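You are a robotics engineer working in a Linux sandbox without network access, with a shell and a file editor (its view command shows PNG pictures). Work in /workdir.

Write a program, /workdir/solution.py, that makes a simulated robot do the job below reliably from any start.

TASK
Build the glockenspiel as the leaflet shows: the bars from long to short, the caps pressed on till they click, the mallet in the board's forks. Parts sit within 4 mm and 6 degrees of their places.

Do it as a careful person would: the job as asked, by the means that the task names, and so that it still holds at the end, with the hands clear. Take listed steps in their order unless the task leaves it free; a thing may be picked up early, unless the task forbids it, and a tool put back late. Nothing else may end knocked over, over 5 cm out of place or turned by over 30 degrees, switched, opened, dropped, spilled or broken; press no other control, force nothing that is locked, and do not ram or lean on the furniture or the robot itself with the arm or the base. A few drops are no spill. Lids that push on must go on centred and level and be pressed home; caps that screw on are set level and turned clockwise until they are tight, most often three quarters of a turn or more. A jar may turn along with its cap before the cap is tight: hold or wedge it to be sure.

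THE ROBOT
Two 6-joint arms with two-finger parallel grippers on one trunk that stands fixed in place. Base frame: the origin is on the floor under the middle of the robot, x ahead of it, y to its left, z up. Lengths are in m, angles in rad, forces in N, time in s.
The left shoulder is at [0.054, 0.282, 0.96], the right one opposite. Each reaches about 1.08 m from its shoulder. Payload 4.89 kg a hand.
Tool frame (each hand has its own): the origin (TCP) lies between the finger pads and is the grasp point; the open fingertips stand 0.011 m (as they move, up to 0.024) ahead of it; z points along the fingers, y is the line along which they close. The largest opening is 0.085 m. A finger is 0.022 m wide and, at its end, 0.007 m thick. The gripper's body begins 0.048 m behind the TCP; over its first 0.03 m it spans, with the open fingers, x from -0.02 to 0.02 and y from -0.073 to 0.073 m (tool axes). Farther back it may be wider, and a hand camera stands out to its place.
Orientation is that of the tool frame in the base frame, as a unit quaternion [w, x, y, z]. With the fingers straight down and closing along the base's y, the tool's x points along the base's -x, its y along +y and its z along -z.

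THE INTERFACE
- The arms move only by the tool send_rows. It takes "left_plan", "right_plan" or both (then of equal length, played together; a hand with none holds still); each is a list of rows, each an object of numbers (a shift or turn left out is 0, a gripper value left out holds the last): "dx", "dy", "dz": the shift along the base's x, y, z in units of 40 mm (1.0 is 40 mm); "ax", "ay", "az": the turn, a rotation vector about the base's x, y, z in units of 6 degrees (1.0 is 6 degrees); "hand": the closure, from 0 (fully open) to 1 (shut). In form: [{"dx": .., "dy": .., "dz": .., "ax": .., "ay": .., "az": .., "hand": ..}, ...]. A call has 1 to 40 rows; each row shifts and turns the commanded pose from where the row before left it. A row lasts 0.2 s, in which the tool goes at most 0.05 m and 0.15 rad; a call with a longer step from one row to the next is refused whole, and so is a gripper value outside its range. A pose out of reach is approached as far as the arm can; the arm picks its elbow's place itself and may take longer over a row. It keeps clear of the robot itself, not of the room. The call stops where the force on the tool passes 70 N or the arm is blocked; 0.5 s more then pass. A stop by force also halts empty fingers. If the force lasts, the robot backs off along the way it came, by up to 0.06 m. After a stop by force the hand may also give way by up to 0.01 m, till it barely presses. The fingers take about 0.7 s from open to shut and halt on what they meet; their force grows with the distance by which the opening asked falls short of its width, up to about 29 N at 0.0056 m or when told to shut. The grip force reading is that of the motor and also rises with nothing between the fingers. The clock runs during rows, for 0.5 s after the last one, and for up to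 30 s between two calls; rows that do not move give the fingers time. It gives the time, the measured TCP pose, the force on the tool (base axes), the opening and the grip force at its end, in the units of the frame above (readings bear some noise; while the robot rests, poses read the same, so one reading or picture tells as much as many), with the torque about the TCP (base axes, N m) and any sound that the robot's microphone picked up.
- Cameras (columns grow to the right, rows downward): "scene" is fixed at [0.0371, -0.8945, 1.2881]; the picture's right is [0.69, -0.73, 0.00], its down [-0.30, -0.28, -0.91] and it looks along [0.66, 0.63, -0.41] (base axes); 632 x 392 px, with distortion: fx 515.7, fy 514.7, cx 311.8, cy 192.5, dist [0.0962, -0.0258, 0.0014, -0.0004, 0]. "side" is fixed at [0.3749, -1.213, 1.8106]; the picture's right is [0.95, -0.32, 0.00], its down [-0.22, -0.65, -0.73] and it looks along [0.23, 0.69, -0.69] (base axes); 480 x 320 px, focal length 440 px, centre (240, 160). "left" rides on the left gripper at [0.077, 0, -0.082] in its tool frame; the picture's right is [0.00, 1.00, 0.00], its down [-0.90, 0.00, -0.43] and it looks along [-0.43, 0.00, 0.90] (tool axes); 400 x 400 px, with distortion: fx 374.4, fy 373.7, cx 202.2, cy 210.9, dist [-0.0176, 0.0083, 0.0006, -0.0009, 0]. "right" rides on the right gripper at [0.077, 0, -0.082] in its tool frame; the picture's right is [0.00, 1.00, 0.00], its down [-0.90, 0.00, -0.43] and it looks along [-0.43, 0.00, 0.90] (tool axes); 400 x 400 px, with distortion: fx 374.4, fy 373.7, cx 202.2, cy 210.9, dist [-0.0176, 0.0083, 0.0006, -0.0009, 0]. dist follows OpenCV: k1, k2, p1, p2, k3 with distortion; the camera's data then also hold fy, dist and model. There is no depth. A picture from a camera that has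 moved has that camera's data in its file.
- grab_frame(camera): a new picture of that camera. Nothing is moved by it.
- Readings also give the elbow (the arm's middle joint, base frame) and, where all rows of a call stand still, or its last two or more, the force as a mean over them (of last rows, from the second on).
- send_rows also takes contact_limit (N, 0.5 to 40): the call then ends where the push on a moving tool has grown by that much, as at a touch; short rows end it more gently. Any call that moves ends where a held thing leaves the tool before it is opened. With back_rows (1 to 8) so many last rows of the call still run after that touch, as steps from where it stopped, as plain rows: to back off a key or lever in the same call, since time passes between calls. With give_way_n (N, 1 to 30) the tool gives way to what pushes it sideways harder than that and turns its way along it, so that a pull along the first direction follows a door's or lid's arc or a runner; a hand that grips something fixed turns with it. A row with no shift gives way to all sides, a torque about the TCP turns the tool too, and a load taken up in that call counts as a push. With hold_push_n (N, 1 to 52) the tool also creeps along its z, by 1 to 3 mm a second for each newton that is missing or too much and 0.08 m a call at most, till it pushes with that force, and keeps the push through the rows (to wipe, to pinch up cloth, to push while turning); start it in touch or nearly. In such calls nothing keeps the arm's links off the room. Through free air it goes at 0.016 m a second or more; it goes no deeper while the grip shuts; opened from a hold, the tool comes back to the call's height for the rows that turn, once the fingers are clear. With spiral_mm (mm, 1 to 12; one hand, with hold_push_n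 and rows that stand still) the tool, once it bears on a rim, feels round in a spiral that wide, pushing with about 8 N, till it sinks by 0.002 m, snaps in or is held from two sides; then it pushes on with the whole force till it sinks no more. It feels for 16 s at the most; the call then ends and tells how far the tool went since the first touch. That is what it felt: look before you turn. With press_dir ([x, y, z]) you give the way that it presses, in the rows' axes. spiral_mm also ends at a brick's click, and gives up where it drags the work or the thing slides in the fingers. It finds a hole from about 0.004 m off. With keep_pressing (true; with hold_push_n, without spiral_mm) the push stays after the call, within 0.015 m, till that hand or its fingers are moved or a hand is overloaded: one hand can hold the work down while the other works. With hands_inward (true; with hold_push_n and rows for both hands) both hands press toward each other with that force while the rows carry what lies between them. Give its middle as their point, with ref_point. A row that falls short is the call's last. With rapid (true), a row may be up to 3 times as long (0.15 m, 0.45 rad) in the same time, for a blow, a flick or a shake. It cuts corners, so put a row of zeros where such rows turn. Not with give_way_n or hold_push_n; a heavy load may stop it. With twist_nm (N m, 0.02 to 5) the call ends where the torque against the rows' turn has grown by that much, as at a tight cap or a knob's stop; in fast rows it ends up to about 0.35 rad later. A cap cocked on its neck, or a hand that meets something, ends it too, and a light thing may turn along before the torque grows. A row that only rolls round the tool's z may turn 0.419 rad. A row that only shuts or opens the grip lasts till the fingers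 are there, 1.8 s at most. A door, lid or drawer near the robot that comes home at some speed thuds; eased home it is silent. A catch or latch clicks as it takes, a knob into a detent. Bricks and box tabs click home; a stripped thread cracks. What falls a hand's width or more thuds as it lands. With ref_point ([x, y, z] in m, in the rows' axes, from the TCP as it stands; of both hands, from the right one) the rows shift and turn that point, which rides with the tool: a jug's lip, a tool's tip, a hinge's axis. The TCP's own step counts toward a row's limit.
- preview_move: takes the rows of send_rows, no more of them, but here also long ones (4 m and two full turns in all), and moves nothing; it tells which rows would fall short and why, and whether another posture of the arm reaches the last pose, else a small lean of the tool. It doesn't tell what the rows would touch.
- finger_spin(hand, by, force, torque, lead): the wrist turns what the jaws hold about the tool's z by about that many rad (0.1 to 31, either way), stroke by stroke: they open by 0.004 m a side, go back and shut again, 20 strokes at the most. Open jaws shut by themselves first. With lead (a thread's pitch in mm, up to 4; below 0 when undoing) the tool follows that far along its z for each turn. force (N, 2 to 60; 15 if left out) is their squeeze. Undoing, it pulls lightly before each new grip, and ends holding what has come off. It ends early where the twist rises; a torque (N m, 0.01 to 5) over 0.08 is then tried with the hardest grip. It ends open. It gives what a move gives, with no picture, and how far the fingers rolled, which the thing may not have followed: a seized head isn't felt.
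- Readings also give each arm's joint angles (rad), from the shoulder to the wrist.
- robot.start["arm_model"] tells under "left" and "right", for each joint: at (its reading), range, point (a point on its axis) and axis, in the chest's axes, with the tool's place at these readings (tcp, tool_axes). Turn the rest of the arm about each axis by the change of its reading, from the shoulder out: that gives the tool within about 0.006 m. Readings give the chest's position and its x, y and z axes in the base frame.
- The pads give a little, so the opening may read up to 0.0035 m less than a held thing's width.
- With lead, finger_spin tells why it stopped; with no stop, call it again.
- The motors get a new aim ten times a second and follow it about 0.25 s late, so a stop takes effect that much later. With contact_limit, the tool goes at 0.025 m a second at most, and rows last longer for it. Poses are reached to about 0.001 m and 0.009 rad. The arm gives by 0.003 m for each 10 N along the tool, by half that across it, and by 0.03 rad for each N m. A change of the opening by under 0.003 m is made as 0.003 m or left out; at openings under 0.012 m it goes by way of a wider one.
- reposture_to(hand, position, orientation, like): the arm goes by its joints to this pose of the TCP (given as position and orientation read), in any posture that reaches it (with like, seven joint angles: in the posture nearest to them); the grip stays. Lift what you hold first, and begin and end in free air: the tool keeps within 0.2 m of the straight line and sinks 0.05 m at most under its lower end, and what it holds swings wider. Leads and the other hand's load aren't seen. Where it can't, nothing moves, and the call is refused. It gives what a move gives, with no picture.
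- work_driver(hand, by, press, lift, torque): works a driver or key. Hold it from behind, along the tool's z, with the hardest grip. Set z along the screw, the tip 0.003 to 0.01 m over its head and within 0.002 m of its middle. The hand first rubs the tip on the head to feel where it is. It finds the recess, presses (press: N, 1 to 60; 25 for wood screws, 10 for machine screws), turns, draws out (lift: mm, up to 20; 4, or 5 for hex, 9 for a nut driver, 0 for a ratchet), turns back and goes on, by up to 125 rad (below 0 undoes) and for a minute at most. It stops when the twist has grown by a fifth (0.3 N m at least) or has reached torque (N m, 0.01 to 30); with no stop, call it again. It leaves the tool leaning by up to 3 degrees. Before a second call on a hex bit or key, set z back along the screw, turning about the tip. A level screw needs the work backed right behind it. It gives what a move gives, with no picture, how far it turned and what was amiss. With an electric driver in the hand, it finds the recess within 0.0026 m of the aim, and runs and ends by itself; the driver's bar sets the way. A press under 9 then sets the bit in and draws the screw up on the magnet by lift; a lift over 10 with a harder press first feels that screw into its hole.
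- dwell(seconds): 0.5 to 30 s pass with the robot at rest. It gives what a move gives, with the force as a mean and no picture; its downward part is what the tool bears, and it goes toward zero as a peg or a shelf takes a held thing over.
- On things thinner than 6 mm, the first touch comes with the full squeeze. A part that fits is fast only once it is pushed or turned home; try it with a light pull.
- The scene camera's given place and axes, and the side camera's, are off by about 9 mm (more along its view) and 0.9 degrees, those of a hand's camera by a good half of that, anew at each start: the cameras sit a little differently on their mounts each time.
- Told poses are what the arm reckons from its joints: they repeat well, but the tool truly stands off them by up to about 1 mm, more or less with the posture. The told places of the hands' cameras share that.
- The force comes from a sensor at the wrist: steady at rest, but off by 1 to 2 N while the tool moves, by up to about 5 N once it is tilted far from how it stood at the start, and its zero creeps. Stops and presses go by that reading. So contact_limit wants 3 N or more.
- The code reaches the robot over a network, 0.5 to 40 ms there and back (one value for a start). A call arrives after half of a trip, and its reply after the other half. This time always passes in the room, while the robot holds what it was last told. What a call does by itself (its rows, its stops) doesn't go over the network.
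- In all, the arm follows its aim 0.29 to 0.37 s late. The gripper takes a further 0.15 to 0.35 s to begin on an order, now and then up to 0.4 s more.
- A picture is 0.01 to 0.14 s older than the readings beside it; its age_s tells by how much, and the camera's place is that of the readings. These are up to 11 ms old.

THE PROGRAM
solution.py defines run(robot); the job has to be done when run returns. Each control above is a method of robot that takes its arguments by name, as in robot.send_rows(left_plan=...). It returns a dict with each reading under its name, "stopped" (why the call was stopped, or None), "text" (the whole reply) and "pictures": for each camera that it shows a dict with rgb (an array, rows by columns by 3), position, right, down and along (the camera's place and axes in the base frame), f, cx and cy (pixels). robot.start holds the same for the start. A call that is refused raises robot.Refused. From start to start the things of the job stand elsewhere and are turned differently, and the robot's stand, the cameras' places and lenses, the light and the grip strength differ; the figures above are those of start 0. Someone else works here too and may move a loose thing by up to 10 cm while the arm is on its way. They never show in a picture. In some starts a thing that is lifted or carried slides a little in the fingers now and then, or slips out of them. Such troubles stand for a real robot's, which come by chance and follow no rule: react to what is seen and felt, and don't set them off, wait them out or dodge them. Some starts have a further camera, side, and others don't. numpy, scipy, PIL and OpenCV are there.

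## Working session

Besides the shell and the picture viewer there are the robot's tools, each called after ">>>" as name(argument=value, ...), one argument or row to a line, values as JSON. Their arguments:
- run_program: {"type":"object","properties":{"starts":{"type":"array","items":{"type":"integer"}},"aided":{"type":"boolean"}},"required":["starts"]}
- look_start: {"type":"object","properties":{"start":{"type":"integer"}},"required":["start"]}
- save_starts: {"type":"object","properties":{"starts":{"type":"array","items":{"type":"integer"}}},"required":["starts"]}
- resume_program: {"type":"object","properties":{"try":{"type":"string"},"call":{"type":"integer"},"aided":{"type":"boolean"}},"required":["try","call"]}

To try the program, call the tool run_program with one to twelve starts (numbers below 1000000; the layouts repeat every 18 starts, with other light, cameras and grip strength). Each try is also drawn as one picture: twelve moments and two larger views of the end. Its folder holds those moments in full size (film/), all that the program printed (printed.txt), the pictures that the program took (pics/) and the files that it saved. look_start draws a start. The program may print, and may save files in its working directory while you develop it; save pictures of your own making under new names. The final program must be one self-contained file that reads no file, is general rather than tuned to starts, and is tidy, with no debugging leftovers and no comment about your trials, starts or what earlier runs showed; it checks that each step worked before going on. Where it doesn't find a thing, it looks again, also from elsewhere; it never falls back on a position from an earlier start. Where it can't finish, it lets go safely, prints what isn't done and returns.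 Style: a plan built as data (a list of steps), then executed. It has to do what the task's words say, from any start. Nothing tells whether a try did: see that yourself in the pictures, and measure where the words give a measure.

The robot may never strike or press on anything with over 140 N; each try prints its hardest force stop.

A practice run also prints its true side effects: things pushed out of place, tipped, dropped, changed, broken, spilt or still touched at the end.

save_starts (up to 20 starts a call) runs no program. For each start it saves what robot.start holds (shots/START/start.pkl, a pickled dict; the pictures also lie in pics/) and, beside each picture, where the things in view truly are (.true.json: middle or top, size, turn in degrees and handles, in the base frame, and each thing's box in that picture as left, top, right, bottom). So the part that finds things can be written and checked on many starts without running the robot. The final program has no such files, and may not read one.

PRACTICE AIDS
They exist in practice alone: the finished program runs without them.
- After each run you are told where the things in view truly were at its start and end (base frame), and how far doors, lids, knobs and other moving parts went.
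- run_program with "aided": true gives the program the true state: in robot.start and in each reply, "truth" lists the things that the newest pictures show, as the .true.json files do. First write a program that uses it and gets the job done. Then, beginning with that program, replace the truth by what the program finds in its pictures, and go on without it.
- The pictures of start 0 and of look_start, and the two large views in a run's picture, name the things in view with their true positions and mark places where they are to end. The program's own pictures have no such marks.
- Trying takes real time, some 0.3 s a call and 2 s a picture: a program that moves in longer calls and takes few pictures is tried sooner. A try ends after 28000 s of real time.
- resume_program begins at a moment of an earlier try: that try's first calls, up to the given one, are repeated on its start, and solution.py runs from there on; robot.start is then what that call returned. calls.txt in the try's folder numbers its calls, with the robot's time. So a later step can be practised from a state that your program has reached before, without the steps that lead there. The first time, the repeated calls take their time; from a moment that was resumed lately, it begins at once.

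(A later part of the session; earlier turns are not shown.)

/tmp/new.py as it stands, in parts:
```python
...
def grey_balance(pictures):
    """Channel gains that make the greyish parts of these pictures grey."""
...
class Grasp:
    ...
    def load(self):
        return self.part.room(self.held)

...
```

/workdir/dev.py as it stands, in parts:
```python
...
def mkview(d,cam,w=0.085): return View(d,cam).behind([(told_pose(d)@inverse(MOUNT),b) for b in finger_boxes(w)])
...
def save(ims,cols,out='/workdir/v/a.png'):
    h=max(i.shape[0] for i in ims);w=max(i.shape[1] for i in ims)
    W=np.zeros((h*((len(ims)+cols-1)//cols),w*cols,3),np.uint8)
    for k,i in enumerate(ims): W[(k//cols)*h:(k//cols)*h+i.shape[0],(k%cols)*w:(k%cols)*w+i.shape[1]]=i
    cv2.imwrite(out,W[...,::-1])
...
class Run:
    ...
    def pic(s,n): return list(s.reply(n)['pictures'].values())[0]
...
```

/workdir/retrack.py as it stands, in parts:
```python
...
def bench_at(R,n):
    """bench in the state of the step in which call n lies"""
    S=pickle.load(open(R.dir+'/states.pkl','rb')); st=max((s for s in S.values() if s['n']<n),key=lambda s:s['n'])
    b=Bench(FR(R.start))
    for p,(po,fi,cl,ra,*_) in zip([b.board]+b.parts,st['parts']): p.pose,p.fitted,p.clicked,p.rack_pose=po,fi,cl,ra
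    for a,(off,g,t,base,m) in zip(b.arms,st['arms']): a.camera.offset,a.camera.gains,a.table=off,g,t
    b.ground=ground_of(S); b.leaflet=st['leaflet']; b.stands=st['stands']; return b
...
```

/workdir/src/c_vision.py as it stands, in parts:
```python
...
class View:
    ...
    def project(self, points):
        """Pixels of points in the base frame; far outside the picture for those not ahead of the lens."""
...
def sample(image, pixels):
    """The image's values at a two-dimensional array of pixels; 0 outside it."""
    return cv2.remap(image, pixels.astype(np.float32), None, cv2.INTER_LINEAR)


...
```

View /workdir/v/a.png

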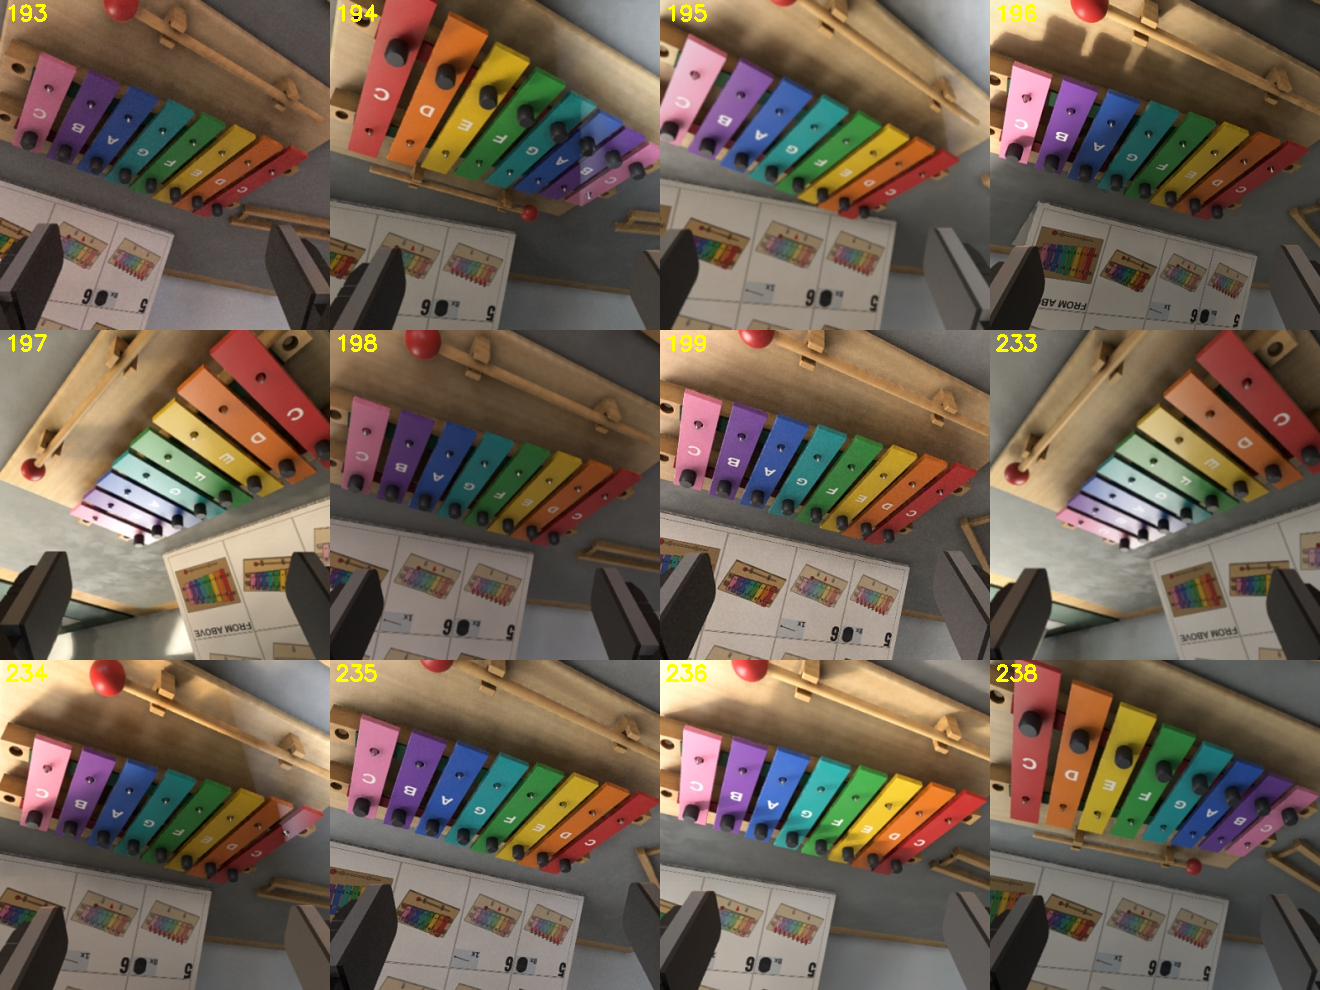

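>>> run_program(
  starts=[239,240,241,243,244,246,247,248,249,251,252,253],
)

```text
start 239: the program ran to its end; ended at 901 s after 569 calls; force stops 0; side effects: none; picture: runs/063_start239/film.png
truly, at the start (base frame, m): glockenspiel board middle [0.79, -0.095, 0.735], turned -96.0 degrees; red felted rail middle [0.743, -0.314, 0.739], turned 0.0 degrees; green felted rail middle [0.728, -0.385, 0.736], turned 0.0 degrees; red bar middle [0.66, 0.23, 0.734], turned -88.0 degrees; orange bar middle [0.91, 0.205, 0.734], turned -123.0 degrees; yellow bar middle [0.664, 0.121, 0.734], turned -88.0 degrees; green bar middle [0.969, 0.297, 0.734], turned -123.0 degrees; teal bar middle [0.88, 0.159, 0.734], turned -123.0 degrees; blue bar middle [0.658, 0.285, 0.734], turned -88.0 degrees; purple bar middle [0.939, 0.251, 0.734], turned -123.0 degrees; pink bar middle [0.662, 0.175, 0.734], turned -88.0 degrees; mallet middle [0.608, -0.099, 0.741], turned -99.0 degrees; pin cap middle [0.567, -0.325, 0.726], turned -17.0 degrees; pin cap middle [0.92, -0.48, 0.726], turned 178.0 degrees; pin cap middle [0.94, -0.301, 0.726], turned 146.0 degrees; pin cap middle [0.779, -0.484, 0.726], turned 89.0 degrees
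truly, at the end (base frame, m): glockenspiel board middle [0.791, -0.094, 0.735], turned -96.0 degrees; red felted rail middle [0.847, -0.1, 0.748], turned 81.0 degrees; green felted rail middle [0.771, -0.092, 0.745], turned 87.0 degrees; red bar middle [0.821, 0.016, 0.753], turned -96.0 degrees; orange bar middle [0.818, -0.016, 0.753], turned -96.0 degrees; yellow bar middle [0.815, -0.047, 0.753], turned -96.0 degrees; green bar middle [0.811, -0.08, 0.753], turned -95.0 degrees; teal bar middle [0.808, -0.112, 0.753], turned -96.0 degrees; blue bar middle [0.805, -0.143, 0.753], turned -95.0 degrees; purple bar middle [0.801, -0.175, 0.753], turned -96.0 degrees; pink bar middle [0.798, -0.207, 0.753], turned -95.0 degrees; mallet middle [0.697, -0.084, 0.746], turned -96.0 degrees; pin cap middle [0.855, -0.052, 0.763], turned 22.0 degrees; pin cap middle [0.845, -0.115, 0.763], turned -128.0 degrees; pin cap middle [0.85, -0.084, 0.763], turned 151.0 degrees; pin cap middle [0.84, -0.147, 0.763], turned 144.0 degrees
Trying to fit the red bar's cap: it slipped out of the fingers.
Trying to fit the orange bar's cap: it slipped out of the fingers.

start 240: the program ran to its end; ended at 2381 s after 1162 calls; force stops 0; side effects: none; picture: runs/063_start240/film.png
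truly, at the start (base frame, m): glockenspiel board middle [0.79, 0.06, 0.735], turned -92.0 degrees; red felted rail middle [0.727, -0.158, 0.739], turned 0.0 degrees; green felted rail middle [0.872, -0.389, 0.736], turned 166.0 degrees; red bar middle [0.646, 0.395, 0.734], turned -89.0 degrees; orange bar middle [0.825, 0.354, 0.734], turned -88.0 degrees; yellow bar middle [0.649, 0.285, 0.734], turned -89.0 degrees; green bar middle [0.821, 0.464, 0.734], turned -88.0 degrees; teal bar middle [0.827, 0.299, 0.734], turned -88.0 degrees; blue bar middle [0.645, 0.45, 0.734], turned -89.0 degrees; purple bar middle [0.823, 0.409, 0.734], turned -88.0 degrees; pink bar middle [0.648, 0.34, 0.734], turned -89.0 degrees; mallet middle [0.6, 0.061, 0.741], turned -92.0 degrees; pin cap middle [1.002, -0.291, 0.726], turned 132.0 degrees; pin cap middle [0.698, -0.327, 0.726], turned 36.0 degrees; pin cap middle [0.645, -0.238, 0.726], turned 114.0 degrees; pin cap middle [0.935, -0.177, 0.726], turned -14.0 degrees
truly, at the end (base frame, m): glockenspiel board middle [0.79, 0.06, 0.735], turned -92.0 degrees; red felted rail middle [0.845, 0.057, 0.748], turned -96.0 degrees; green felted rail middle [0.771, 0.061, 0.745], turned -89.0 degrees; red bar middle [0.812, 0.171, 0.753], turned -92.0 degrees; orange bar middle [0.81, 0.139, 0.753], turned -93.0 degrees; yellow bar middle [0.809, 0.108, 0.753], turned -93.0 degrees; green bar middle [0.808, 0.076, 0.753], turned -93.0 degrees; teal bar middle [0.827, 0.299, 0.734], turned -88.0 degrees; blue bar middle [0.645, 0.45, 0.734], turned -89.0 degrees; purple bar middle [0.823, 0.409, 0.734], turned -88.0 degrees; pink bar middle [0.648, 0.34, 0.734], turned -89.0 degrees; mallet middle [0.6, 0.061, 0.741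], turned -92.0 degrees; pin cap middle [1.002, -0.291, 0.726], turned 132.0 degrees; pin cap middle [0.698, -0.327, 0.726], turned 36.0 degrees; pin cap middle [0.645, -0.238, 0.726], turned 114.0 degrees; pin cap middle [0.935, -0.177, 0.726], turned -14.0 degrees
To be looked for again at its turn: the teal bar is nowhere to be seen.
To be looked for again at its turn: the pink bar is nowhere to be seen.
Trying to fit the teal bar: the teal bar is nowhere to be seen.
Trying to fit the teal bar: the teal bar is nowhere to be seen.
Trying to fit the teal bar: the teal bar is nowhere to be seen.
Trying to fit the teal bar: the teal bar is nowhere to be seen.
Trying to fit the teal bar: the teal bar is nowhere to be seen.
Trying to fit the teal bar: the teal bar is nowhere to be seen.
Trying to fit the teal bar: the teal bar is nowhere to be seen.
Not done: fit the teal bar; fit the blue bar; fit the purple bar; fit the pink bar; fit the red bar's cap; press the red bar's cap home; fit the orange bar's cap; press the orange bar's cap home; fit the yellow bar's cap; press the yellow bar's cap home; fit the green bar's cap; press the green bar's cap home; fit the teal bar's cap; press the teal bar's cap home; fit the blue bar's cap; press the blue bar's cap home; fit the purple bar's cap; press the purple bar's cap home; fit the pink bar's cap; press the pink bar's cap home; fit the mallet; check the instrument

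start 241: the program ran to its end; ended at 709 s after 468 calls; force stops 0; side effects: none; picture: runs/063_start241/film.png
truly, at the start (base frame, m): glockenspiel board middle [0.791, -0.004, 0.735], turned -91.0 degrees; red felted rail middle [0.736, -0.21, 0.739], turned 2.0 degrees; green felted rail middle [0.765, -0.262, 0.736], turned 0.0 degrees; red bar middle [0.678, 0.302, 0.734], turned -87.0 degrees; orange bar middle [0.856, 0.303, 0.734], turned -89.0 degrees; yellow bar middle [0.684, 0.192, 0.734], turned -87.0 degrees; green bar middle [0.853, 0.413, 0.734], turned -89.0 degrees; teal bar middle [0.857, 0.248, 0.734], turned -89.0 degrees; blue bar middle [0.675, 0.357, 0.734], turned -87.0 degrees; purple bar middle [0.854, 0.358, 0.734], turned -89.0 degrees; pink bar middle [0.681, 0.247, 0.734], turned -87.0 degrees; mallet middle [0.594, 0.025, 0.741], turned -95.0 degrees; pin cap middle [0.784, -0.342, 0.726], turned 5.0 degrees; pin cap middle [0.635, -0.348, 0.726], turned -167.0 degrees; pin cap middle [0.878, -0.314, 0.726], turned -30.0 degrees; pin cap middle [0.953, -0.25, 0.726], turned -89.0 degrees
truly, at the end (base frame, m): glockenspiel board middle [0.792, -0.004, 0.735], turned -91.0 degrees; red felted rail middle [0.849, -0.005, 0.748], turned 86.0 degrees; green felted rail middle [0.774, -0.004, 0.745], turned 92.0 degrees; red bar middle [0.814, 0.107, 0.753], turned -91.0 degrees; orange bar middle [0.813, 0.076, 0.753], turned -91.0 degrees; yellow bar middle [0.812, 0.044, 0.753], turned -91.0 degrees; green bar middle [0.812, 0.012, 0.753], turned -91.0 degrees; teal bar middle [0.811, -0.02, 0.753], turned -91.0 degrees; blue bar middle [0.811, -0.052, 0.753], turned -90.0 degrees; purple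 bar middle [0.81, -0.084, 0.753], turned -90.0 degrees; pink bar middle [0.81, -0.116, 0.753], turned -91.0 degrees; mallet middle [0.698, -0.003, 0.746], turned -91.0 degrees; pin cap middle [0.843, -0.085, 0.763], turned 50.0 degrees; pin cap middle [0.841, -0.117, 0.763], turned -123.0 degrees; pin cap middle [0.847, -0.021, 0.763], turned 14.0 degrees; pin cap middle [0.85, 0.011, 0.763], turned -30.0 degrees

start 243: the program ran to its end; ended at 1010 s after 613 calls; force stops 0; side effects: none; picture: runs/063_start243/film.png
truly, at the start (base frame, m): glockenspiel board middle [0.877, -0.016, 0.735], turned -175.0 degrees; red felted rail middle [0.861, -0.215, 0.739], turned -8.0 degrees; green felted rail middle [0.773, -0.334, 0.736], turned 172.0 degrees; red bar middle [0.716, 0.308, 0.734], turned -101.0 degrees; orange bar middle [0.948, 0.232, 0.734], turned -110.0 degrees; yellow bar middle [0.695, 0.2, 0.734], turned -101.0 degrees; green bar middle [0.985, 0.336, 0.734], turned -110.0 degrees; teal bar middle [0.929, 0.181, 0.734], turned -110.0 degrees; blue bar middle [0.727, 0.362, 0.734], turned -101.0 degrees; purple bar middle [0.966, 0.284, 0.734], turned -110.0 degrees; pink bar middle [0.705, 0.254, 0.734], turned -101.0 degrees; mallet middle [0.656, -0.082, 0.741], turned -79.0 degrees; pin cap middle [0.773, -0.453, 0.726], turned -102.0 degrees; pin cap middle [0.802, -0.492, 0.726], turned 155.0 degrees; pin cap middle [0.74, -0.477, 0.726], turned -15.0 degrees; pin cap middle [0.946, -0.416, 0.726], turned 98.0 degrees
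truly, at the end (base frame, m): glockenspiel board middle [0.876, -0.017, 0.735], turned -175.0 degrees; red felted rail middle [0.881, -0.073, 0.748], turned 1.0 degrees; green felted rail middle [0.875, 0.002, 0.745], turned -172.0 degrees; red bar middle [0.99, -0.026, 0.753], turned -176.0 degrees; orange bar middle [0.957, -0.029, 0.753], turned -175.0 degrees; yellow bar middle [0.926, -0.031, 0.753], turned -176.0 degrees; green bar middle [0.894, -0.033, 0.753], turned -176.0 degrees; teal bar middle [0.863, -0.036, 0.753], turned -176.0 degrees; blue bar middle [0.83, -0.039, 0.753], turned -176.0 degrees; purple bar middle [0.798, -0.041, 0.753], turned -176.0 degrees; pink bar middle [0.766, -0.044, 0.753], turned -176.0 degrees; mallet middle [0.869, 0.077, 0.746], turned -175.0 degrees; pin cap middle [0.897, -0.072, 0.763], turned -117.0 degrees; pin cap middle [0.801, -0.075, 0.763], turned 174.0 degrees; pin cap middle [0.833, -0.074, 0.763], turned -44.0 degrees; pin cap middle [0.993, -0.07, 0.763], turned 116.0 degrees
Trying to fit the red bar's cap: the fingers didn't shut on the red bar's cap.
Trying to fit the green bar's cap: it slipped out of the fingers.
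Trying to fit the blue bar's cap: it slipped out of the fingers.

start 244: the program ran to its end; ended at 739 s after 492 calls; force stops 0; side effects: none; picture: runs/063_start244/film.png
truly, at the start (base frame, m): glockenspiel board middle [0.803, -0.112, 0.735], turned -92.0 degrees; red felted rail middle [0.78, -0.318, 0.739], turned 2.0 degrees; green felted rail middle [0.715, -0.392, 0.736], turned 3.0 degrees; red bar middle [0.668, 0.207, 0.734], turned -88.0 degrees; orange bar middle [0.879, 0.198, 0.734], turned -111.0 degrees; yellow bar middle [0.671, 0.097, 0.734], turned -88.0 degrees; green bar middle [0.919, 0.3, 0.734], turned -111.0 degrees; teal bar middle [0.859, 0.147, 0.734], turned -111.0 degrees; blue bar middle [0.666, 0.262, 0.734], turned -88.0 degrees; purple bar middle [0.899, 0.249, 0.734], turned -111.0 degrees; pink bar middle [0.669, 0.152, 0.734], turned -88.0 degrees; mallet middle [0.61, -0.083, 0.741], turned -91.0 degrees; pin cap middle [0.651, -0.23, 0.726], turned 166.0 degrees; pin cap middle [0.604, -0.236, 0.726], turned 96.0 degrees; pin cap middle [0.905, -0.389, 0.726], turned 164.0 degrees; pin cap middle [0.595, -0.299, 0.726], turned 177.0 degrees
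truly, at the end (base frame, m): glockenspiel board middle [0.805, -0.111, 0.735], turned -92.0 degrees; red felted rail middle [0.861, -0.113, 0.748], turned 85.0 degrees; green felted rail middle [0.785, -0.11, 0.745], turned 92.0 degrees; red bar middle [0.827, 0.001, 0.753], turned -92.0 degrees; orange bar middle [0.826, -0.031, 0.753], turned -92.0 degrees; yellow bar middle [0.825, -0.062, 0.753], turned -92.0 degrees; green bar middle [0.824, -0.095, 0.753], turned -91.0 degrees; teal bar middle [0.823, -0.127, 0.753], turned -92.0 degrees; blue bar middle [0.822, -0.159, 0.753], turned -92.0 degrees; purple bar middle [0.821, -0.191, 0.753], turned -92.0 degrees; pink bar middle [0.82, -0.224, 0.753], turned -92.0 degrees; mallet middle [0.71, -0.108, 0.746], turned -92.0 degrees; pin cap middle [0.87, -0.001, 0.763], turned 149.0 degrees; pin cap middle [0.868, -0.033, 0.763], turned 140.0 degrees; pin cap middle [0.865, -0.065, 0.763], turned -153.0 degrees; pin cap middle [0.859, -0.129, 0.763], turned -140.0 degrees

start 246: the program ran to its end; ended at 734 s after 467 calls; force stops 0; side effects: none; picture: runs/063_start246/film.png
truly, at the start (base frame, m): glockenspiel board middle [0.809, -0.048, 0.735], turned 95.0 degrees; red felted rail middle [0.753, -0.268, 0.739], turned 2.0 degrees; green felted rail middle [0.738, -0.308, 0.736], turned 2.0 degrees; red bar middle [0.655, 0.279, 0.734], turned -79.0 degrees; orange bar middle [0.846, 0.213, 0.734], turned -84.0 degrees; yellow bar middle [0.676, 0.171, 0.734], turned -79.0 degrees; green bar middle [0.834, 0.322, 0.734], turned -84.0 degrees; teal bar middle [0.852, 0.158, 0.734], turned -84.0 degrees; blue bar middle [0.644, 0.333, 0.734], turned -79.0 degrees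; purple bar middle [0.84, 0.268, 0.734], turned -84.0 degrees; pink bar middle [0.665, 0.225, 0.734], turned -79.0 degrees; mallet middle [0.589, 0.005, 0.741], turned -91.0 degrees; pin cap middle [0.918, -0.404, 0.726], turned 25.0 degrees; pin cap middle [0.767, -0.402, 0.726], turned -8.0 degrees; pin cap middle [0.651, -0.447, 0.726], turned 152.0 degrees; pin cap middle [0.774, -0.364, 0.726], turned -13.0 degrees
truly, at the end (base frame, m): glockenspiel board middle [0.811, -0.048, 0.735], turned 95.0 degrees; red felted rail middle [0.756, -0.052, 0.748], turned 91.0 degrees; green felted rail middle [0.83, -0.046, 0.745], turned 98.0 degrees; red bar middle [0.803, -0.161, 0.753], turned -85.0 degrees; orange bar middle [0.799, -0.13, 0.753], turned -85.0 degrees; yellow bar middle [0.796, -0.097, 0.753], turned -86.0 degrees; green bar middle [0.794, -0.064, 0.753], turned -85.0 degrees; teal bar middle [0.791, -0.033, 0.753], turned -85.0 degrees; blue bar middle [0.788, -0.001, 0.753], turned -85.0 degrees; purple bar middle [0.786, 0.03, 0.753], turned -85.0 degrees; pink bar middle [0.783, 0.063, 0.753], turned -85.0 degrees; mallet middle [0.905, -0.039, 0.746], turned 95.0 degrees; pin cap middle [0.755, -0.004, 0.763], turned 121.0 degrees; pin cap middle [0.757, -0.1, 0.763], turned 57.0 degrees; pin cap middle [0.754, 0.028, 0.763], turned -114.0 degrees; pin cap middle [0.758, -0.132, 0.763], turned 7.0 degrees

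start 247: the program ran to its end; ended at 808 s after 492 calls; force stops 0; side effects: none; picture: runs/063_start247/film.png
truly, at the start (base frame, m): glockenspiel board middle [0.788, 0.07, 0.735], turned -88.0 degrees; red felted rail middle [0.744, -0.156, 0.739], turned -11.0 degrees; green felted rail middle [0.756, -0.222, 0.736], turned 2.0 degrees; red bar middle [0.694, 0.382, 0.734], turned -92.0 degrees; orange bar middle [0.877, 0.342, 0.734], turned -76.0 degrees; yellow bar middle [0.69, 0.272, 0.734], turned -92.0 degrees; green bar middle [0.849, 0.449, 0.734], turned -76.0 degrees; teal bar middle [0.89, 0.289, 0.734], turned -76.0 degrees; blue bar middle [0.696, 0.437, 0.734], turned -92.0 degrees; purple bar middle [0.863, 0.396, 0.734], turned -76.0 degrees; pink bar middle [0.692, 0.327, 0.734], turned -92.0 degrees; mallet middle [0.61, 0.091, 0.741], turned -85.0 degrees; pin cap middle [0.675, -0.337, 0.726], turned 132.0 degrees; pin cap middle [0.881, -0.262, 0.726], turned 97.0 degrees; pin cap middle [0.81, -0.269, 0.726], turned -25.0 degrees; pin cap middle [0.954, -0.037, 0.726], turned 163.0 degrees
truly, at the end (base frame, m): glockenspiel board middle [0.79, 0.07, 0.735], turned -88.0 degrees; red felted rail middle [0.846, 0.072, 0.748], turned -92.0 degrees; green felted rail middle [0.77, 0.07, 0.745], turned 95.0 degrees; red bar middle [0.805, 0.183, 0.753], turned -88.0 degrees; orange bar middle [0.806, 0.152, 0.753], turned -88.0 degrees; yellow bar middle [0.807, 0.119, 0.753], turned -89.0 degrees; green bar middle [0.808, 0.087, 0.753], turned -88.0 degrees; teal bar middle [0.809, 0.055, 0.753], turned -89.0 degrees; blue bar middle [0.81, 0.022, 0.753], turned -89.0 degrees; purple bar middle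 [0.812, -0.009, 0.753], turned -88.0 degrees; pink bar middle [0.812, -0.042, 0.753], turned -89.0 degrees; mallet middle [0.695, 0.067, 0.746], turned -88.0 degrees; pin cap middle [0.845, 0.056, 0.763], turned -166.0 degrees; pin cap middle [0.848, 0.152, 0.763], turned 129.0 degrees; pin cap middle [0.847, 0.12, 0.763], turned 37.0 degrees; pin cap middle [0.849, 0.184, 0.763], turned -180.0 degrees

start 248: the program ran to its end; ended at 949 s after 583 calls; force stops 0; side effects: none; picture: runs/063_start248/film.png
truly, at the start (base frame, m): glockenspiel board middle [0.886, -0.045, 0.735], turned 85.0 degrees; red felted rail middle [0.843, -0.247, 0.739], turned 0.0 degrees; green felted rail middle [0.904, -0.294, 0.736], turned 3.0 degrees; red bar middle [0.765, 0.275, 0.734], turned -96.0 degrees; orange bar middle [0.971, 0.27, 0.734], turned -76.0 degrees; yellow bar middle [0.754, 0.165, 0.734], turned -96.0 degrees; green bar middle [0.945, 0.377, 0.734], turned -76.0 degrees; teal bar middle [0.983, 0.217, 0.734], turned -76.0 degrees; blue bar middle [0.771, 0.33, 0.734], turned -96.0 degrees; purple bar middle [0.958, 0.324, 0.734], turned -76.0 degrees; pink bar middle [0.76, 0.22, 0.734], turned -96.0 degrees; mallet middle [0.706, -0.037, 0.741], turned -89.0 degrees; pin cap middle [0.749, -0.463, 0.726], turned -164.0 degrees; pin cap middle [0.703, -0.387, 0.726], turned 53.0 degrees; pin cap middle [1.091, -0.394, 0.726], turned 91.0 degrees; pin cap middle [1.009, -0.446, 0.726], turned 72.0 degrees
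truly, at the end (base frame, m): glockenspiel board middle [0.886, -0.042, 0.735], turned 85.0 degrees; red felted rail middle [0.831, -0.037, 0.748], turned 81.0 degrees; green felted rail middle [0.906, -0.044, 0.745], turned 88.0 degrees; red bar middle [0.857, -0.153, 0.753], turned -95.0 degrees; orange bar middle [0.86, -0.121, 0.753], turned -95.0 degrees; yellow bar middle [0.863, -0.088, 0.753], turned -95.0 degrees; green bar middle [0.865, -0.056, 0.753], turned -96.0 degrees; teal bar middle [0.868, -0.024, 0.753], turned -95.0 degrees; blue bar middle [0.872, 0.008, 0.753], turned -96.0 degrees; purple bar middle [0.875, 0.04, 0.753], turned -96.0 degrees; pink bar middle [0.878, 0.071, 0.753], turned -95.0 degrees; mallet middle [0.981, -0.051, 0.746], turned 85.0 degrees; pin cap middle [0.843, 0.042, 0.763], turned -79.0 degrees; pin cap middle [0.833, -0.021, 0.763], turned -103.0 degrees; pin cap middle [0.838, 0.011, 0.763], turned 131.0 degrees; pin cap middle [0.848, 0.074, 0.763], turned 127.0 degrees
Trying to fit the red bar's cap: the fingers didn't shut on the red bar's cap.
Trying to fit the teal bar's cap: it slipped out of the fingers.
Trying to fit the teal bar's cap: the fingers met something on their way to the teal bar's cap.

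start 249: the program ran to its end; ended at 773 s after 509 calls; force stops 0; side effects: none; picture: runs/063_start249/film.png
truly, at the start (base frame, m): glockenspiel board middle [0.882, -0.096, 0.735], turned -105.0 degrees; red felted rail middle [0.805, -0.323, 0.739], turned -2.0 degrees; green felted rail middle [0.849, -0.373, 0.736], turned 2.0 degrees; red bar middle [0.73, 0.285, 0.734], turned -96.0 degrees; orange bar middle [0.908, 0.211, 0.734], turned -108.0 degrees; yellow bar middle [0.719, 0.175, 0.734], turned -96.0 degrees; green bar middle [0.943, 0.316, 0.734], turned -108.0 degrees; teal bar middle [0.891, 0.159, 0.734], turned -108.0 degrees; blue bar middle [0.735, 0.34, 0.734], turned -96.0 degrees; purple bar middle [0.926, 0.264, 0.734], turned -108.0 degrees; pink bar middle [0.725, 0.23, 0.734], turned -96.0 degrees; mallet middle [0.676, -0.18, 0.741], turned -98.0 degrees; pin cap middle [0.696, -0.417, 0.726], turned -54.0 degrees; pin cap middle [0.653, -0.375, 0.726], turned -25.0 degrees; pin cap middle [0.729, -0.471, 0.726], turned 100.0 degrees; pin cap middle [0.633, -0.318, 0.726], turned 139.0 degrees
truly, at the end (base frame, m): glockenspiel board middle [0.884, -0.095, 0.735], turned -105.0 degrees; red felted rail middle [0.938, -0.109, 0.748], turned 72.0 degrees; green felted rail middle [0.866, -0.09, 0.745], turned 78.0 degrees; red bar middle [0.932, 0.01, 0.753], turned -105.0 degrees; orange bar middle [0.923, -0.023, 0.753], turned -105.0 degrees; yellow bar middle [0.916, -0.053, 0.753], turned -105.0 degrees; green bar middle [0.906, -0.084, 0.753], turned -105.0 degrees; teal bar middle [0.898, -0.114, 0.753], turned -105.0 degrees; blue bar middle [0.89, -0.145, 0.753], turned -105.0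 degrees; purple bar middle [0.881, -0.176, 0.753], turned -105.0 degrees; pink bar middle [0.873, -0.207, 0.753], turned -105.0 degrees; mallet middle [0.793, -0.07, 0.746], turned -105.0 degrees; pin cap middle [0.923, -0.155, 0.763], turned -9.0 degrees; pin cap middle [0.943, -0.094, 0.763], turned 33.0 degrees; pin cap middle [0.913, -0.185, 0.763], turned 167.0 degrees; pin cap middle [0.963, -0.033, 0.763], turned 169.0 degrees
Trying to fit the red bar's cap: the fingers didn't shut on the red bar's cap.

start 251: the program ran to its end; ended at 726 s after 479 calls; force stops 0; side effects: none; picture: runs/063_start251/film.png
truly, at the start (base frame, m): glockenspiel board middle [0.66, 0.467, 0.735], turned -38.0 degrees; red felted rail middle [0.826, 0.32, 0.739], turned 47.0 degrees; green felted rail middle [0.831, 0.216, 0.736], turned 39.0 degrees; red bar middle [0.315, 0.622, 0.734], turned -46.0 degrees; orange bar middle [0.498, 0.721, 0.734], turned -51.0 degrees; yellow bar middle [0.391, 0.542, 0.734], turned -46.0 degrees; green bar middle [0.429, 0.807, 0.734], turned -51.0 degrees; teal bar middle [0.532, 0.678, 0.734], turned -51.0 degrees; blue bar middle [0.277, 0.661, 0.734], turned -46.0 degrees; purple bar middle [0.464, 0.764, 0.734], turned -51.0 degrees; pink bar middle [0.353, 0.582, 0.734], turned -46.0 degrees; mallet middle [0.524, 0.318, 0.741], turned -41.0 degrees; pin cap middle [0.718, 0.177, 0.726], turned -164.0 degrees; pin cap middle [0.676, 0.215, 0.726], turned 158.0 degrees; pin cap middle [0.943, 0.163, 0.726], turned -171.0 degrees; pin cap middle [0.83, 0.015, 0.726], turned 132.0 degrees
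truly, at the end (base frame, m): glockenspiel board middle [0.661, 0.466, 0.735], turned -38.0 degrees; red felted rail middle [0.696, 0.51, 0.748], turned -41.0 degrees; green felted rail middle [0.649, 0.452, 0.745], turned -35.0 degrees; red bar middle [0.584, 0.55, 0.753], turned -39.0 degrees; orange bar middle [0.61, 0.53, 0.753], turned -38.0 degrees; yellow bar middle [0.635, 0.51, 0.753], turned -38.0 degrees; green bar middle [0.66, 0.491, 0.753], turned -39.0 degrees; teal bar middle [0.685, 0.471, 0.753], turned -39.0 degrees; blue bar middle [0.71, 0.451, 0.753], turned -39.0 degrees; purple bar middle [0.735, 0.431, 0.753], turned -39.0 degrees; pink bar middle [0.761, 0.411, 0.753], turned -39.0 degrees; mallet middle [0.603, 0.391, 0.746], turned -38.0 degrees; pin cap middle [0.636, 0.563, 0.763], turned -171.0 degrees; pin cap middle [0.612, 0.584, 0.763], turned 165.0 degrees; pin cap middle [0.733, 0.478, 0.763], turned -179.0 degrees; pin cap middle [0.781, 0.436, 0.763], turned 123.0 degrees

start 252: the program ran to its end; ended at 721 s after 464 calls; force stops 0; side effects: none; picture: runs/063_start252/film.png
truly, at the start (base frame, m): glockenspiel board middle [0.827, -0.09, 0.735], turned -93.0 degrees; red felted rail middle [0.769, -0.329, 0.739], turned -178.0 degrees; green felted rail middle [0.881, -0.572, 0.736], turned -76.0 degrees; red bar middle [0.717, 0.245, 0.734], turned -98.0 degrees; orange bar middle [0.97, 0.206, 0.734], turned -90.0 degrees; yellow bar middle [0.701, 0.136, 0.734], turned -98.0 degrees; green bar middle [0.97, 0.316, 0.734], turned -90.0 degrees; teal bar middle [0.97, 0.151, 0.734], turned -90.0 degrees; blue bar middle [0.725, 0.299, 0.734], turned -98.0 degrees; purple bar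 middle [0.97, 0.261, 0.734], turned -90.0 degrees; pink bar middle [0.709, 0.19, 0.734], turned -98.0 degrees; mallet middle [0.662, -0.013, 0.741], turned -96.0 degrees; pin cap middle [0.677, -0.386, 0.726], turned -179.0 degrees; pin cap middle [0.758, -0.42, 0.726], turned -43.0 degrees; pin cap middle [0.813, -0.366, 0.726], turned -170.0 degrees; pin cap middle [0.723, -0.387, 0.726], turned 35.0 degrees
truly, at the end (base frame, m): glockenspiel board middle [0.828, -0.089, 0.735], turned -93.0 degrees; red felted rail middle [0.884, -0.091, 0.748], turned -96.0 degrees; green felted rail middle [0.808, -0.087, 0.745], turned 90.0 degrees; red bar middle [0.853, 0.023, 0.753], turned -93.0 degrees; orange bar middle [0.851, -0.008, 0.753], turned -93.0 degrees; yellow bar middle [0.849, -0.041, 0.753], turned -93.0 degrees; green bar middle [0.848, -0.072, 0.753], turned -93.0 degrees; teal bar middle [0.846, -0.104, 0.753], turned -93.0 degrees; blue bar middle [0.844, -0.137, 0.753], turned -93.0 degrees; purple bar middle [0.842, -0.169, 0.753], turned -93.0 degrees; pink bar middle [0.84, -0.201, 0.753], turned -93.0 degrees; mallet middle [0.734, -0.082, 0.746], turned -93.0 degrees; pin cap middle [0.875, -0.171, 0.763], turned -122.0 degrees; pin cap middle [0.879, -0.139, 0.763], turned 14.0 degrees; pin cap middle [0.89, -0.043, 0.763], turned -128.0 degrees; pin cap middle [0.886, -0.075, 0.763], turned 92.0 degrees

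start 253: the program ran to its end; ended at 844 s after 523 calls; force stops 0; side effects: none; picture: runs/063_start253/film.png
truly, at the start (base frame, m): glockenspiel board middle [0.801, 0.017, 0.735], turned -85.0 degrees; red felted rail middle [0.739, -0.225, 0.739], turned -3.0 degrees; green felted rail middle [0.845, -0.268, 0.736], turned 2.0 degrees; red bar middle [0.674, 0.379, 0.734], turned -101.0 degrees; orange bar middle [0.844, 0.321, 0.734], turned -118.0 degrees; yellow bar middle [0.654, 0.271, 0.734], turned -101.0 degrees; green bar middle [0.895, 0.418, 0.734], turned -118.0 degrees; teal bar middle [0.819, 0.272, 0.734], turned -118.0 degrees; blue bar middle [0.685, 0.433, 0.734], turned -101.0 degrees; purple bar middle [0.87, 0.369, 0.734], turned -118.0 degrees; pink bar middle [0.664, 0.325, 0.734], turned -101.0 degrees; mallet middle [0.623, 0.0, 0.741], turned -86.0 degrees; pin cap middle [0.79, -0.182, 0.726], turned 96.0 degrees; pin cap middle [0.777, -0.342, 0.726], turned -106.0 degrees; pin cap middle [0.96, -0.37, 0.726], turned 145.0 degrees; pin cap middle [0.821, -0.364, 0.726], turned 6.0 degrees
truly, at the end (base frame, m): glockenspiel board middle [0.802, 0.016, 0.735], turned -85.0 degrees; red felted rail middle [0.858, 0.021, 0.748], turned 91.0 degrees; green felted rail middle [0.783, 0.015, 0.745], turned 98.0 degrees; red bar middle [0.812, 0.129, 0.753], turned -85.0 degrees; orange bar middle [0.814, 0.098, 0.753], turned -85.0 degrees; yellow bar middle [0.817, 0.066, 0.753], turned -86.0 degrees; green bar middle [0.82, 0.034, 0.753], turned -85.0 degrees; teal bar middle [0.822, 0.002, 0.753], turned -85.0 degrees; blue bar middle [0.825, -0.03, 0.753], turned -85.0 degrees; purple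 bar middle [0.827, -0.062, 0.753], turned -85.0 degrees; pink bar middle [0.829, -0.094, 0.753], turned -85.0 degrees; mallet middle [0.708, 0.009, 0.746], turned -85.0 degrees; pin cap middle [0.856, 0.133, 0.763], turned 131.0 degrees; pin cap middle [0.858, 0.037, 0.763], turned -57.0 degrees; pin cap middle [0.86, -0.059, 0.763], turned -166.0 degrees; pin cap middle [0.859, 0.005, 0.763], turned 56.0 degrees
Trying to fit the green rail: it slipped out of the fingers.
```

```bash
cd /workdir; cat > t124.py <<'E'
from retrack import *
R=Run('063_start240'); S=pickle.load(open(R.dir+'/states.pkl','rb')); a,z=S['find the parts']['n'],S['fit the red rail']['n']
b=bench_at(R,z+1); ims=[]
for a_ in b.arms: print(a_.side,a_.camera.gains)
for n in [n for n in sorted(R.png) if a<n<=z]:
    side=list(R.rec[n-1][2]['pictures'])[0]; v=mkview(R.pic(n),b.arms[side=='right'].camera)
    p=v.project(np.array([(0.827,0.299,0.7365),(0.648,0.34,0.7365)]))
    if ((p>30)&(p<370)).all(1).any() and len(ims)<6:
        print(n,side,np.round(p).tolist(),[[round(float(np.median(sample(c,v.project(np.array([(x,y,.7365) for x in x0+np.linspace(-.05,.05,21)]))[None]))),2) for c in v.hsv] for x0,y in ((.827,.299),(.648,.34))])
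        ims.append(v.picture['rgb'])
save(ims,3)
E
python3 t124.py; sed -n '86,135p' src/c_vision.py; grep -n "HUES\|^COLOURS\|^TINTS" -A5 src/c_vision.py | head -24; sed -n '1,47p' src/d_finding.py
```

```text
left [0.9255664 0.9530516 1.1490196]
right [0.99233717 0.98550725 1.0260416 ]
39 left [[214.0, 149.0], [230.0, -65.0]] [[200.59, 0.79, 0.46], [0.0, 0.0, 0.0]]
41 left [[43.0, 100.0], [112.0, -107.0]] [[200.3, 0.79, 0.48], [0.0, 0.0, 0.0]]
43 left [[34.0, 270.0], [92.0, 131.0]] [[200.79, 0.78, 0.45], [281.56, 0.42, 0.5]]
45 left [[199.0, 297.0], [285.0, 170.0]] [[200.9, 0.79, 0.43], [253.17, 0.17, 0.93]]
67 left [[312.0, 355.0], [315.0, 174.0]] [[200.85, 0.79, 0.4], [249.73, 0.23, 0.93]]
69 left [[55.0, 378.0], [89.0, 213.0]] [[221.86, 0.33, 0.12], [281.06, 0.42, 0.52]]
    @cached_property
    def rgb(self):
        return np.float32(self.picture["rgb"]) / 255 * self.camera.gains

    @cached_property
    def linear(self):
        """The picture in linear light, in which blurred edges keep their places."""
        return self.rgb ** 2.2

    @cached_property
    def hsv(self):
        levelled = np.minimum(self.rgb, self.camera.gains.min())  # what is overexposed has no colour cast
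        return cv2.split(cv2.cvtColor(cv2.GaussianBlur(levelled, (0, 0), 0.7), cv2.COLOR_RGB2HSV))

    @cached_property
    def gradient(self):
        """How fast the logarithm of each colour changes, along the rows and the columns."""
        image = np.log(cv2.GaussianBlur(self.rgb, (0, 0), 0.9) + 0.05)
        return [cv2.Sobel(image, -1, *order) / 8 for order in ((1, 0), (0, 1))]

    def cue(self, name):
        """An image that is higher inside an edge of this kind than outside it."""
        if name not in self.cues:
            hue, saturation, value = self.hsv
            if name in COLOURS:
                middle, half, low, high = COLOURS[name]
                if name in PALE_COLOURS:
                    saturation = saturation * (1 + 1.5 * ramp(value / self.camera.gains.min(), 0.97, 1))
                off = np.abs((hue - middle + 180) % 360 - 180)
                image = ramp(half - off, -4, 4) * ramp(saturation, low, high) * ramp(value, 0.04, 0.1)
            elif name.startswith("not "):
                image = 1 - self.cue(name[4:])
            elif name.startswith("thin "):
                red, green, _ = cv2.split(np.log(cv2.GaussianBlur(self.rgb, (0, 0), 0.7) + 0.05))
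                tinge = red - green if name == "thin red" else green - red
                ridge = cv2.morphologyEx(tinge, cv2.MORPH_TOPHAT, np.ones((7, 7)))
                image = np.maximum(self.cue(name[5:]), ramp(ridge, 0.03, 0.13))
            elif name == "warm":  # wood is lighter than the table, so what is overexposed counts too
                red, _, blue = cv2.split(cv2.GaussianBlur(self.rgb, (0, 0), 0.7) + 0.02)
                glare = ramp(cv2.dilate(red, np.ones((3, 3))) / self.camera.gains[0], 0.87, 0.97)
                image = np.maximum(2.5 * np.log(red / blue), 1.8 * glare - 1)
            elif name == "sheen":
                image = ramp(self.linear.min(2) / np.clip(np.median(self.linear), 0.02, 0.33), 0.4, 0.8)
            elif name == "black":
                shade = value / (cv2.medianBlur(np.uint8(np.clip(value, 0, 1) * 255), 61) / 255 + 0.01)
                image = ramp(-shade, -0.8, -0.3) * ramp(-saturation * shade, -0.27, -0.17)
            else:
                image = -1.5 * np.log(value + 0.04)
            self.cues[name] = image.astype(np.float32)
        return self.cues[name]
6:COLOURS = {
7-    "red": (-2, 13, 0.25, 0.45), "orange": (22, 9, 0.45, 0.62), "yellow": (54, 13, 0.12, 0.28),
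8-    "green": (130, 28, 0.18, 0.32), "teal": (180, 18, 0.2, 0.38), "blue": (222, 16, 0.28, 0.45),
9-    "purple": (273, 18, 0.18, 0.32), "pink": (318, 29, 0.07, 0.17), "wood": (36, 19, 0.12, 0.27),
10-}
11-PALE_COLOURS = ("yellow", "pink")  # overexposure washes these out


# ---------------------------------------------------------------- finding parts

def top_view(views, cue, centre, reach, cell):
    """A level grid round `centre`, and the cue on it as the views show it; near views count most."""
    ticks = np.arange(-reach, reach, cell)
    grid = centre + np.stack([*np.meshgrid(ticks, ticks), np.zeros((len(ticks),) * 2)], -1)
    total, weight = np.zeros((2, *grid.shape[:2]), np.float32)
    for view in views:
        pixels = view.project(grid)
        share = sample(view.free, pixels) / np.sum((grid - view.eye) ** 2, axis=-1) ** 3
        total += share * sample(view.cue(cue), pixels)
        weight += share
    return grid, total / np.maximum(weight, 1e-3)


def stencil(patch, yaw, cell):
    """Weights that take the mean over a rim round a patch from the mean over the patch."""
    rim = max(6 * MM, patch.width / 12)
    count = int(np.hypot(patch.length / 2 + rim, patch.width / 2 + rim) / cell) + 2
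    x, y = np.meshgrid(*[np.arange(-count, count + 1) * cell] * 2)
    along, across = x * np.cos(yaw) + y * np.sin(yaw), y * np.cos(yaw) - x * np.sin(yaw)
    if patch.length == patch.width:
        beyond = np.hypot(x, y) - patch.width / 2
    else:
        beyond = np.maximum(np.abs(along) - patch.length / 2, np.abs(across) - patch.width / 2)
    inner, outer = ramp(-beyond, -cell / 2, cell / 2), (beyond > rim / 3) * (beyond < rim * 4 / 3)
    return np.float32(inner / inner.sum() - outer / outer.sum())


def spot(patch, views, centre, reach, most=3, least=None):
    """The poses round `centre`, at its height, at which the patch shows best in the views."""
    cell = np.clip(reach / 230, 1.5 * MM, 3 * MM) if patch.width < 0.1 else 4 * MM
    grid, image = top_view(views, patch.colour, centre + patch.height * UP, reach, cell)
    best, best_yaw = np.full(image.shape, -1, np.float32), np.zeros(image.shape)
    for yaw in np.arange(0, np.pi, 4 * DEG) if patch.length > patch.width else [0.0]:
        score = cv2.filter2D(image, -1, stencil(patch, yaw, cell), borderType=cv2.BORDER_CONSTANT)
        best_yaw[score > best] = yaw
        best = np.maximum(best, score)
    poses = []
    while len(poses) < most and best.max() > (least or patch.least):
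        peak = np.unravel_index(best.argmax(), best.shape)
        poses.append(level(grid[peak] - patch.height * UP, best_yaw[peak]))
        best[apart(grid, grid[peak]) < max(patch.width, patch.length / 4)] = -1
    return poses
```

View /workdir/v/a.png

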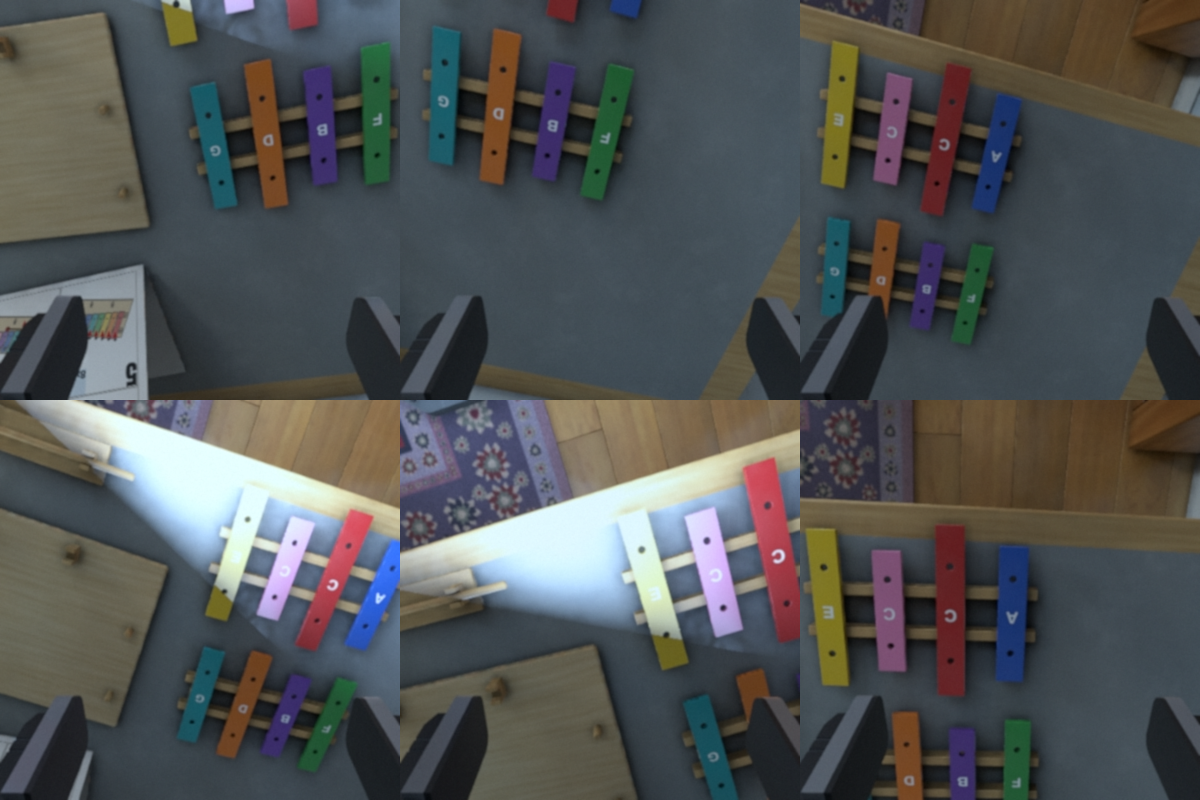

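```bash
cd /workdir && grep -n "def grey_balance" -A16 src/*.py; cat > t125.py <<'E'
from retrack import *
R=Run('063_start240'); S=pickle.load(open(R.dir+'/states.pkl','rb')); a,z=S['calibrate the left camera']['n'],S['calibrate the right camera']['n']
ns=[n for n in sorted(R.png) if a<n<=z]; ims=[]
for n in ns: print(n,np.round(grey_balance([R.pic(n)]),3)); ims.append(cv2.resize(R.pic(n)['rgb'],None,fx=.65,fy=.65))
save(ims,5)
E
python3 t125.py
```

```text
src/c_vision.py:18:def grey_balance(pictures):
src/c_vision.py-19-    """Channel gains that make the greyish parts of these pictures grey."""
src/c_vision.py-20-    pixels = np.vstack([picture["rgb"][::3, ::3].reshape(-1, 3) for picture in pictures]).astype(np.float32)
src/c_vision.py-21-    pixels = pixels[(pixels.min(1) > 50) & (pixels.max(1) < 245)]
src/c_vision.py-22-    gains = np.ones(3, np.float32)
src/c_vision.py-23-    for limit in (0.25, 0.15, 0.1):
src/c_vision.py-24-        scaled = pixels * gains
src/c_vision.py-25-        grey = pixels[np.ptp(scaled, axis=1) < limit * scaled.max(1)]
src/c_vision.py-26-        if len(grey):
src/c_vision.py-27-            middle = np.median(grey / grey.mean(1, keepdims=True), axis=0)
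src/c_vision.py-28-            gains = 1 / middle
src/c_vision.py-29-    return gains
src/c_vision.py-30-
src/c_vision.py-31-
src/c_vision.py-32-@dataclass
src/c_vision.py-33-class Camera:
src/c_vision.py-34-    """What is learnt about a camera: its true pose relative to the told one, and its colour cast."""
9 [1.117 0.983 0.925]
11 [0.925 0.953 1.149]
13 [1.116 0.984 0.924]
15 [0.927 0.952 1.148]
17 [0.926 0.952 1.151]
```

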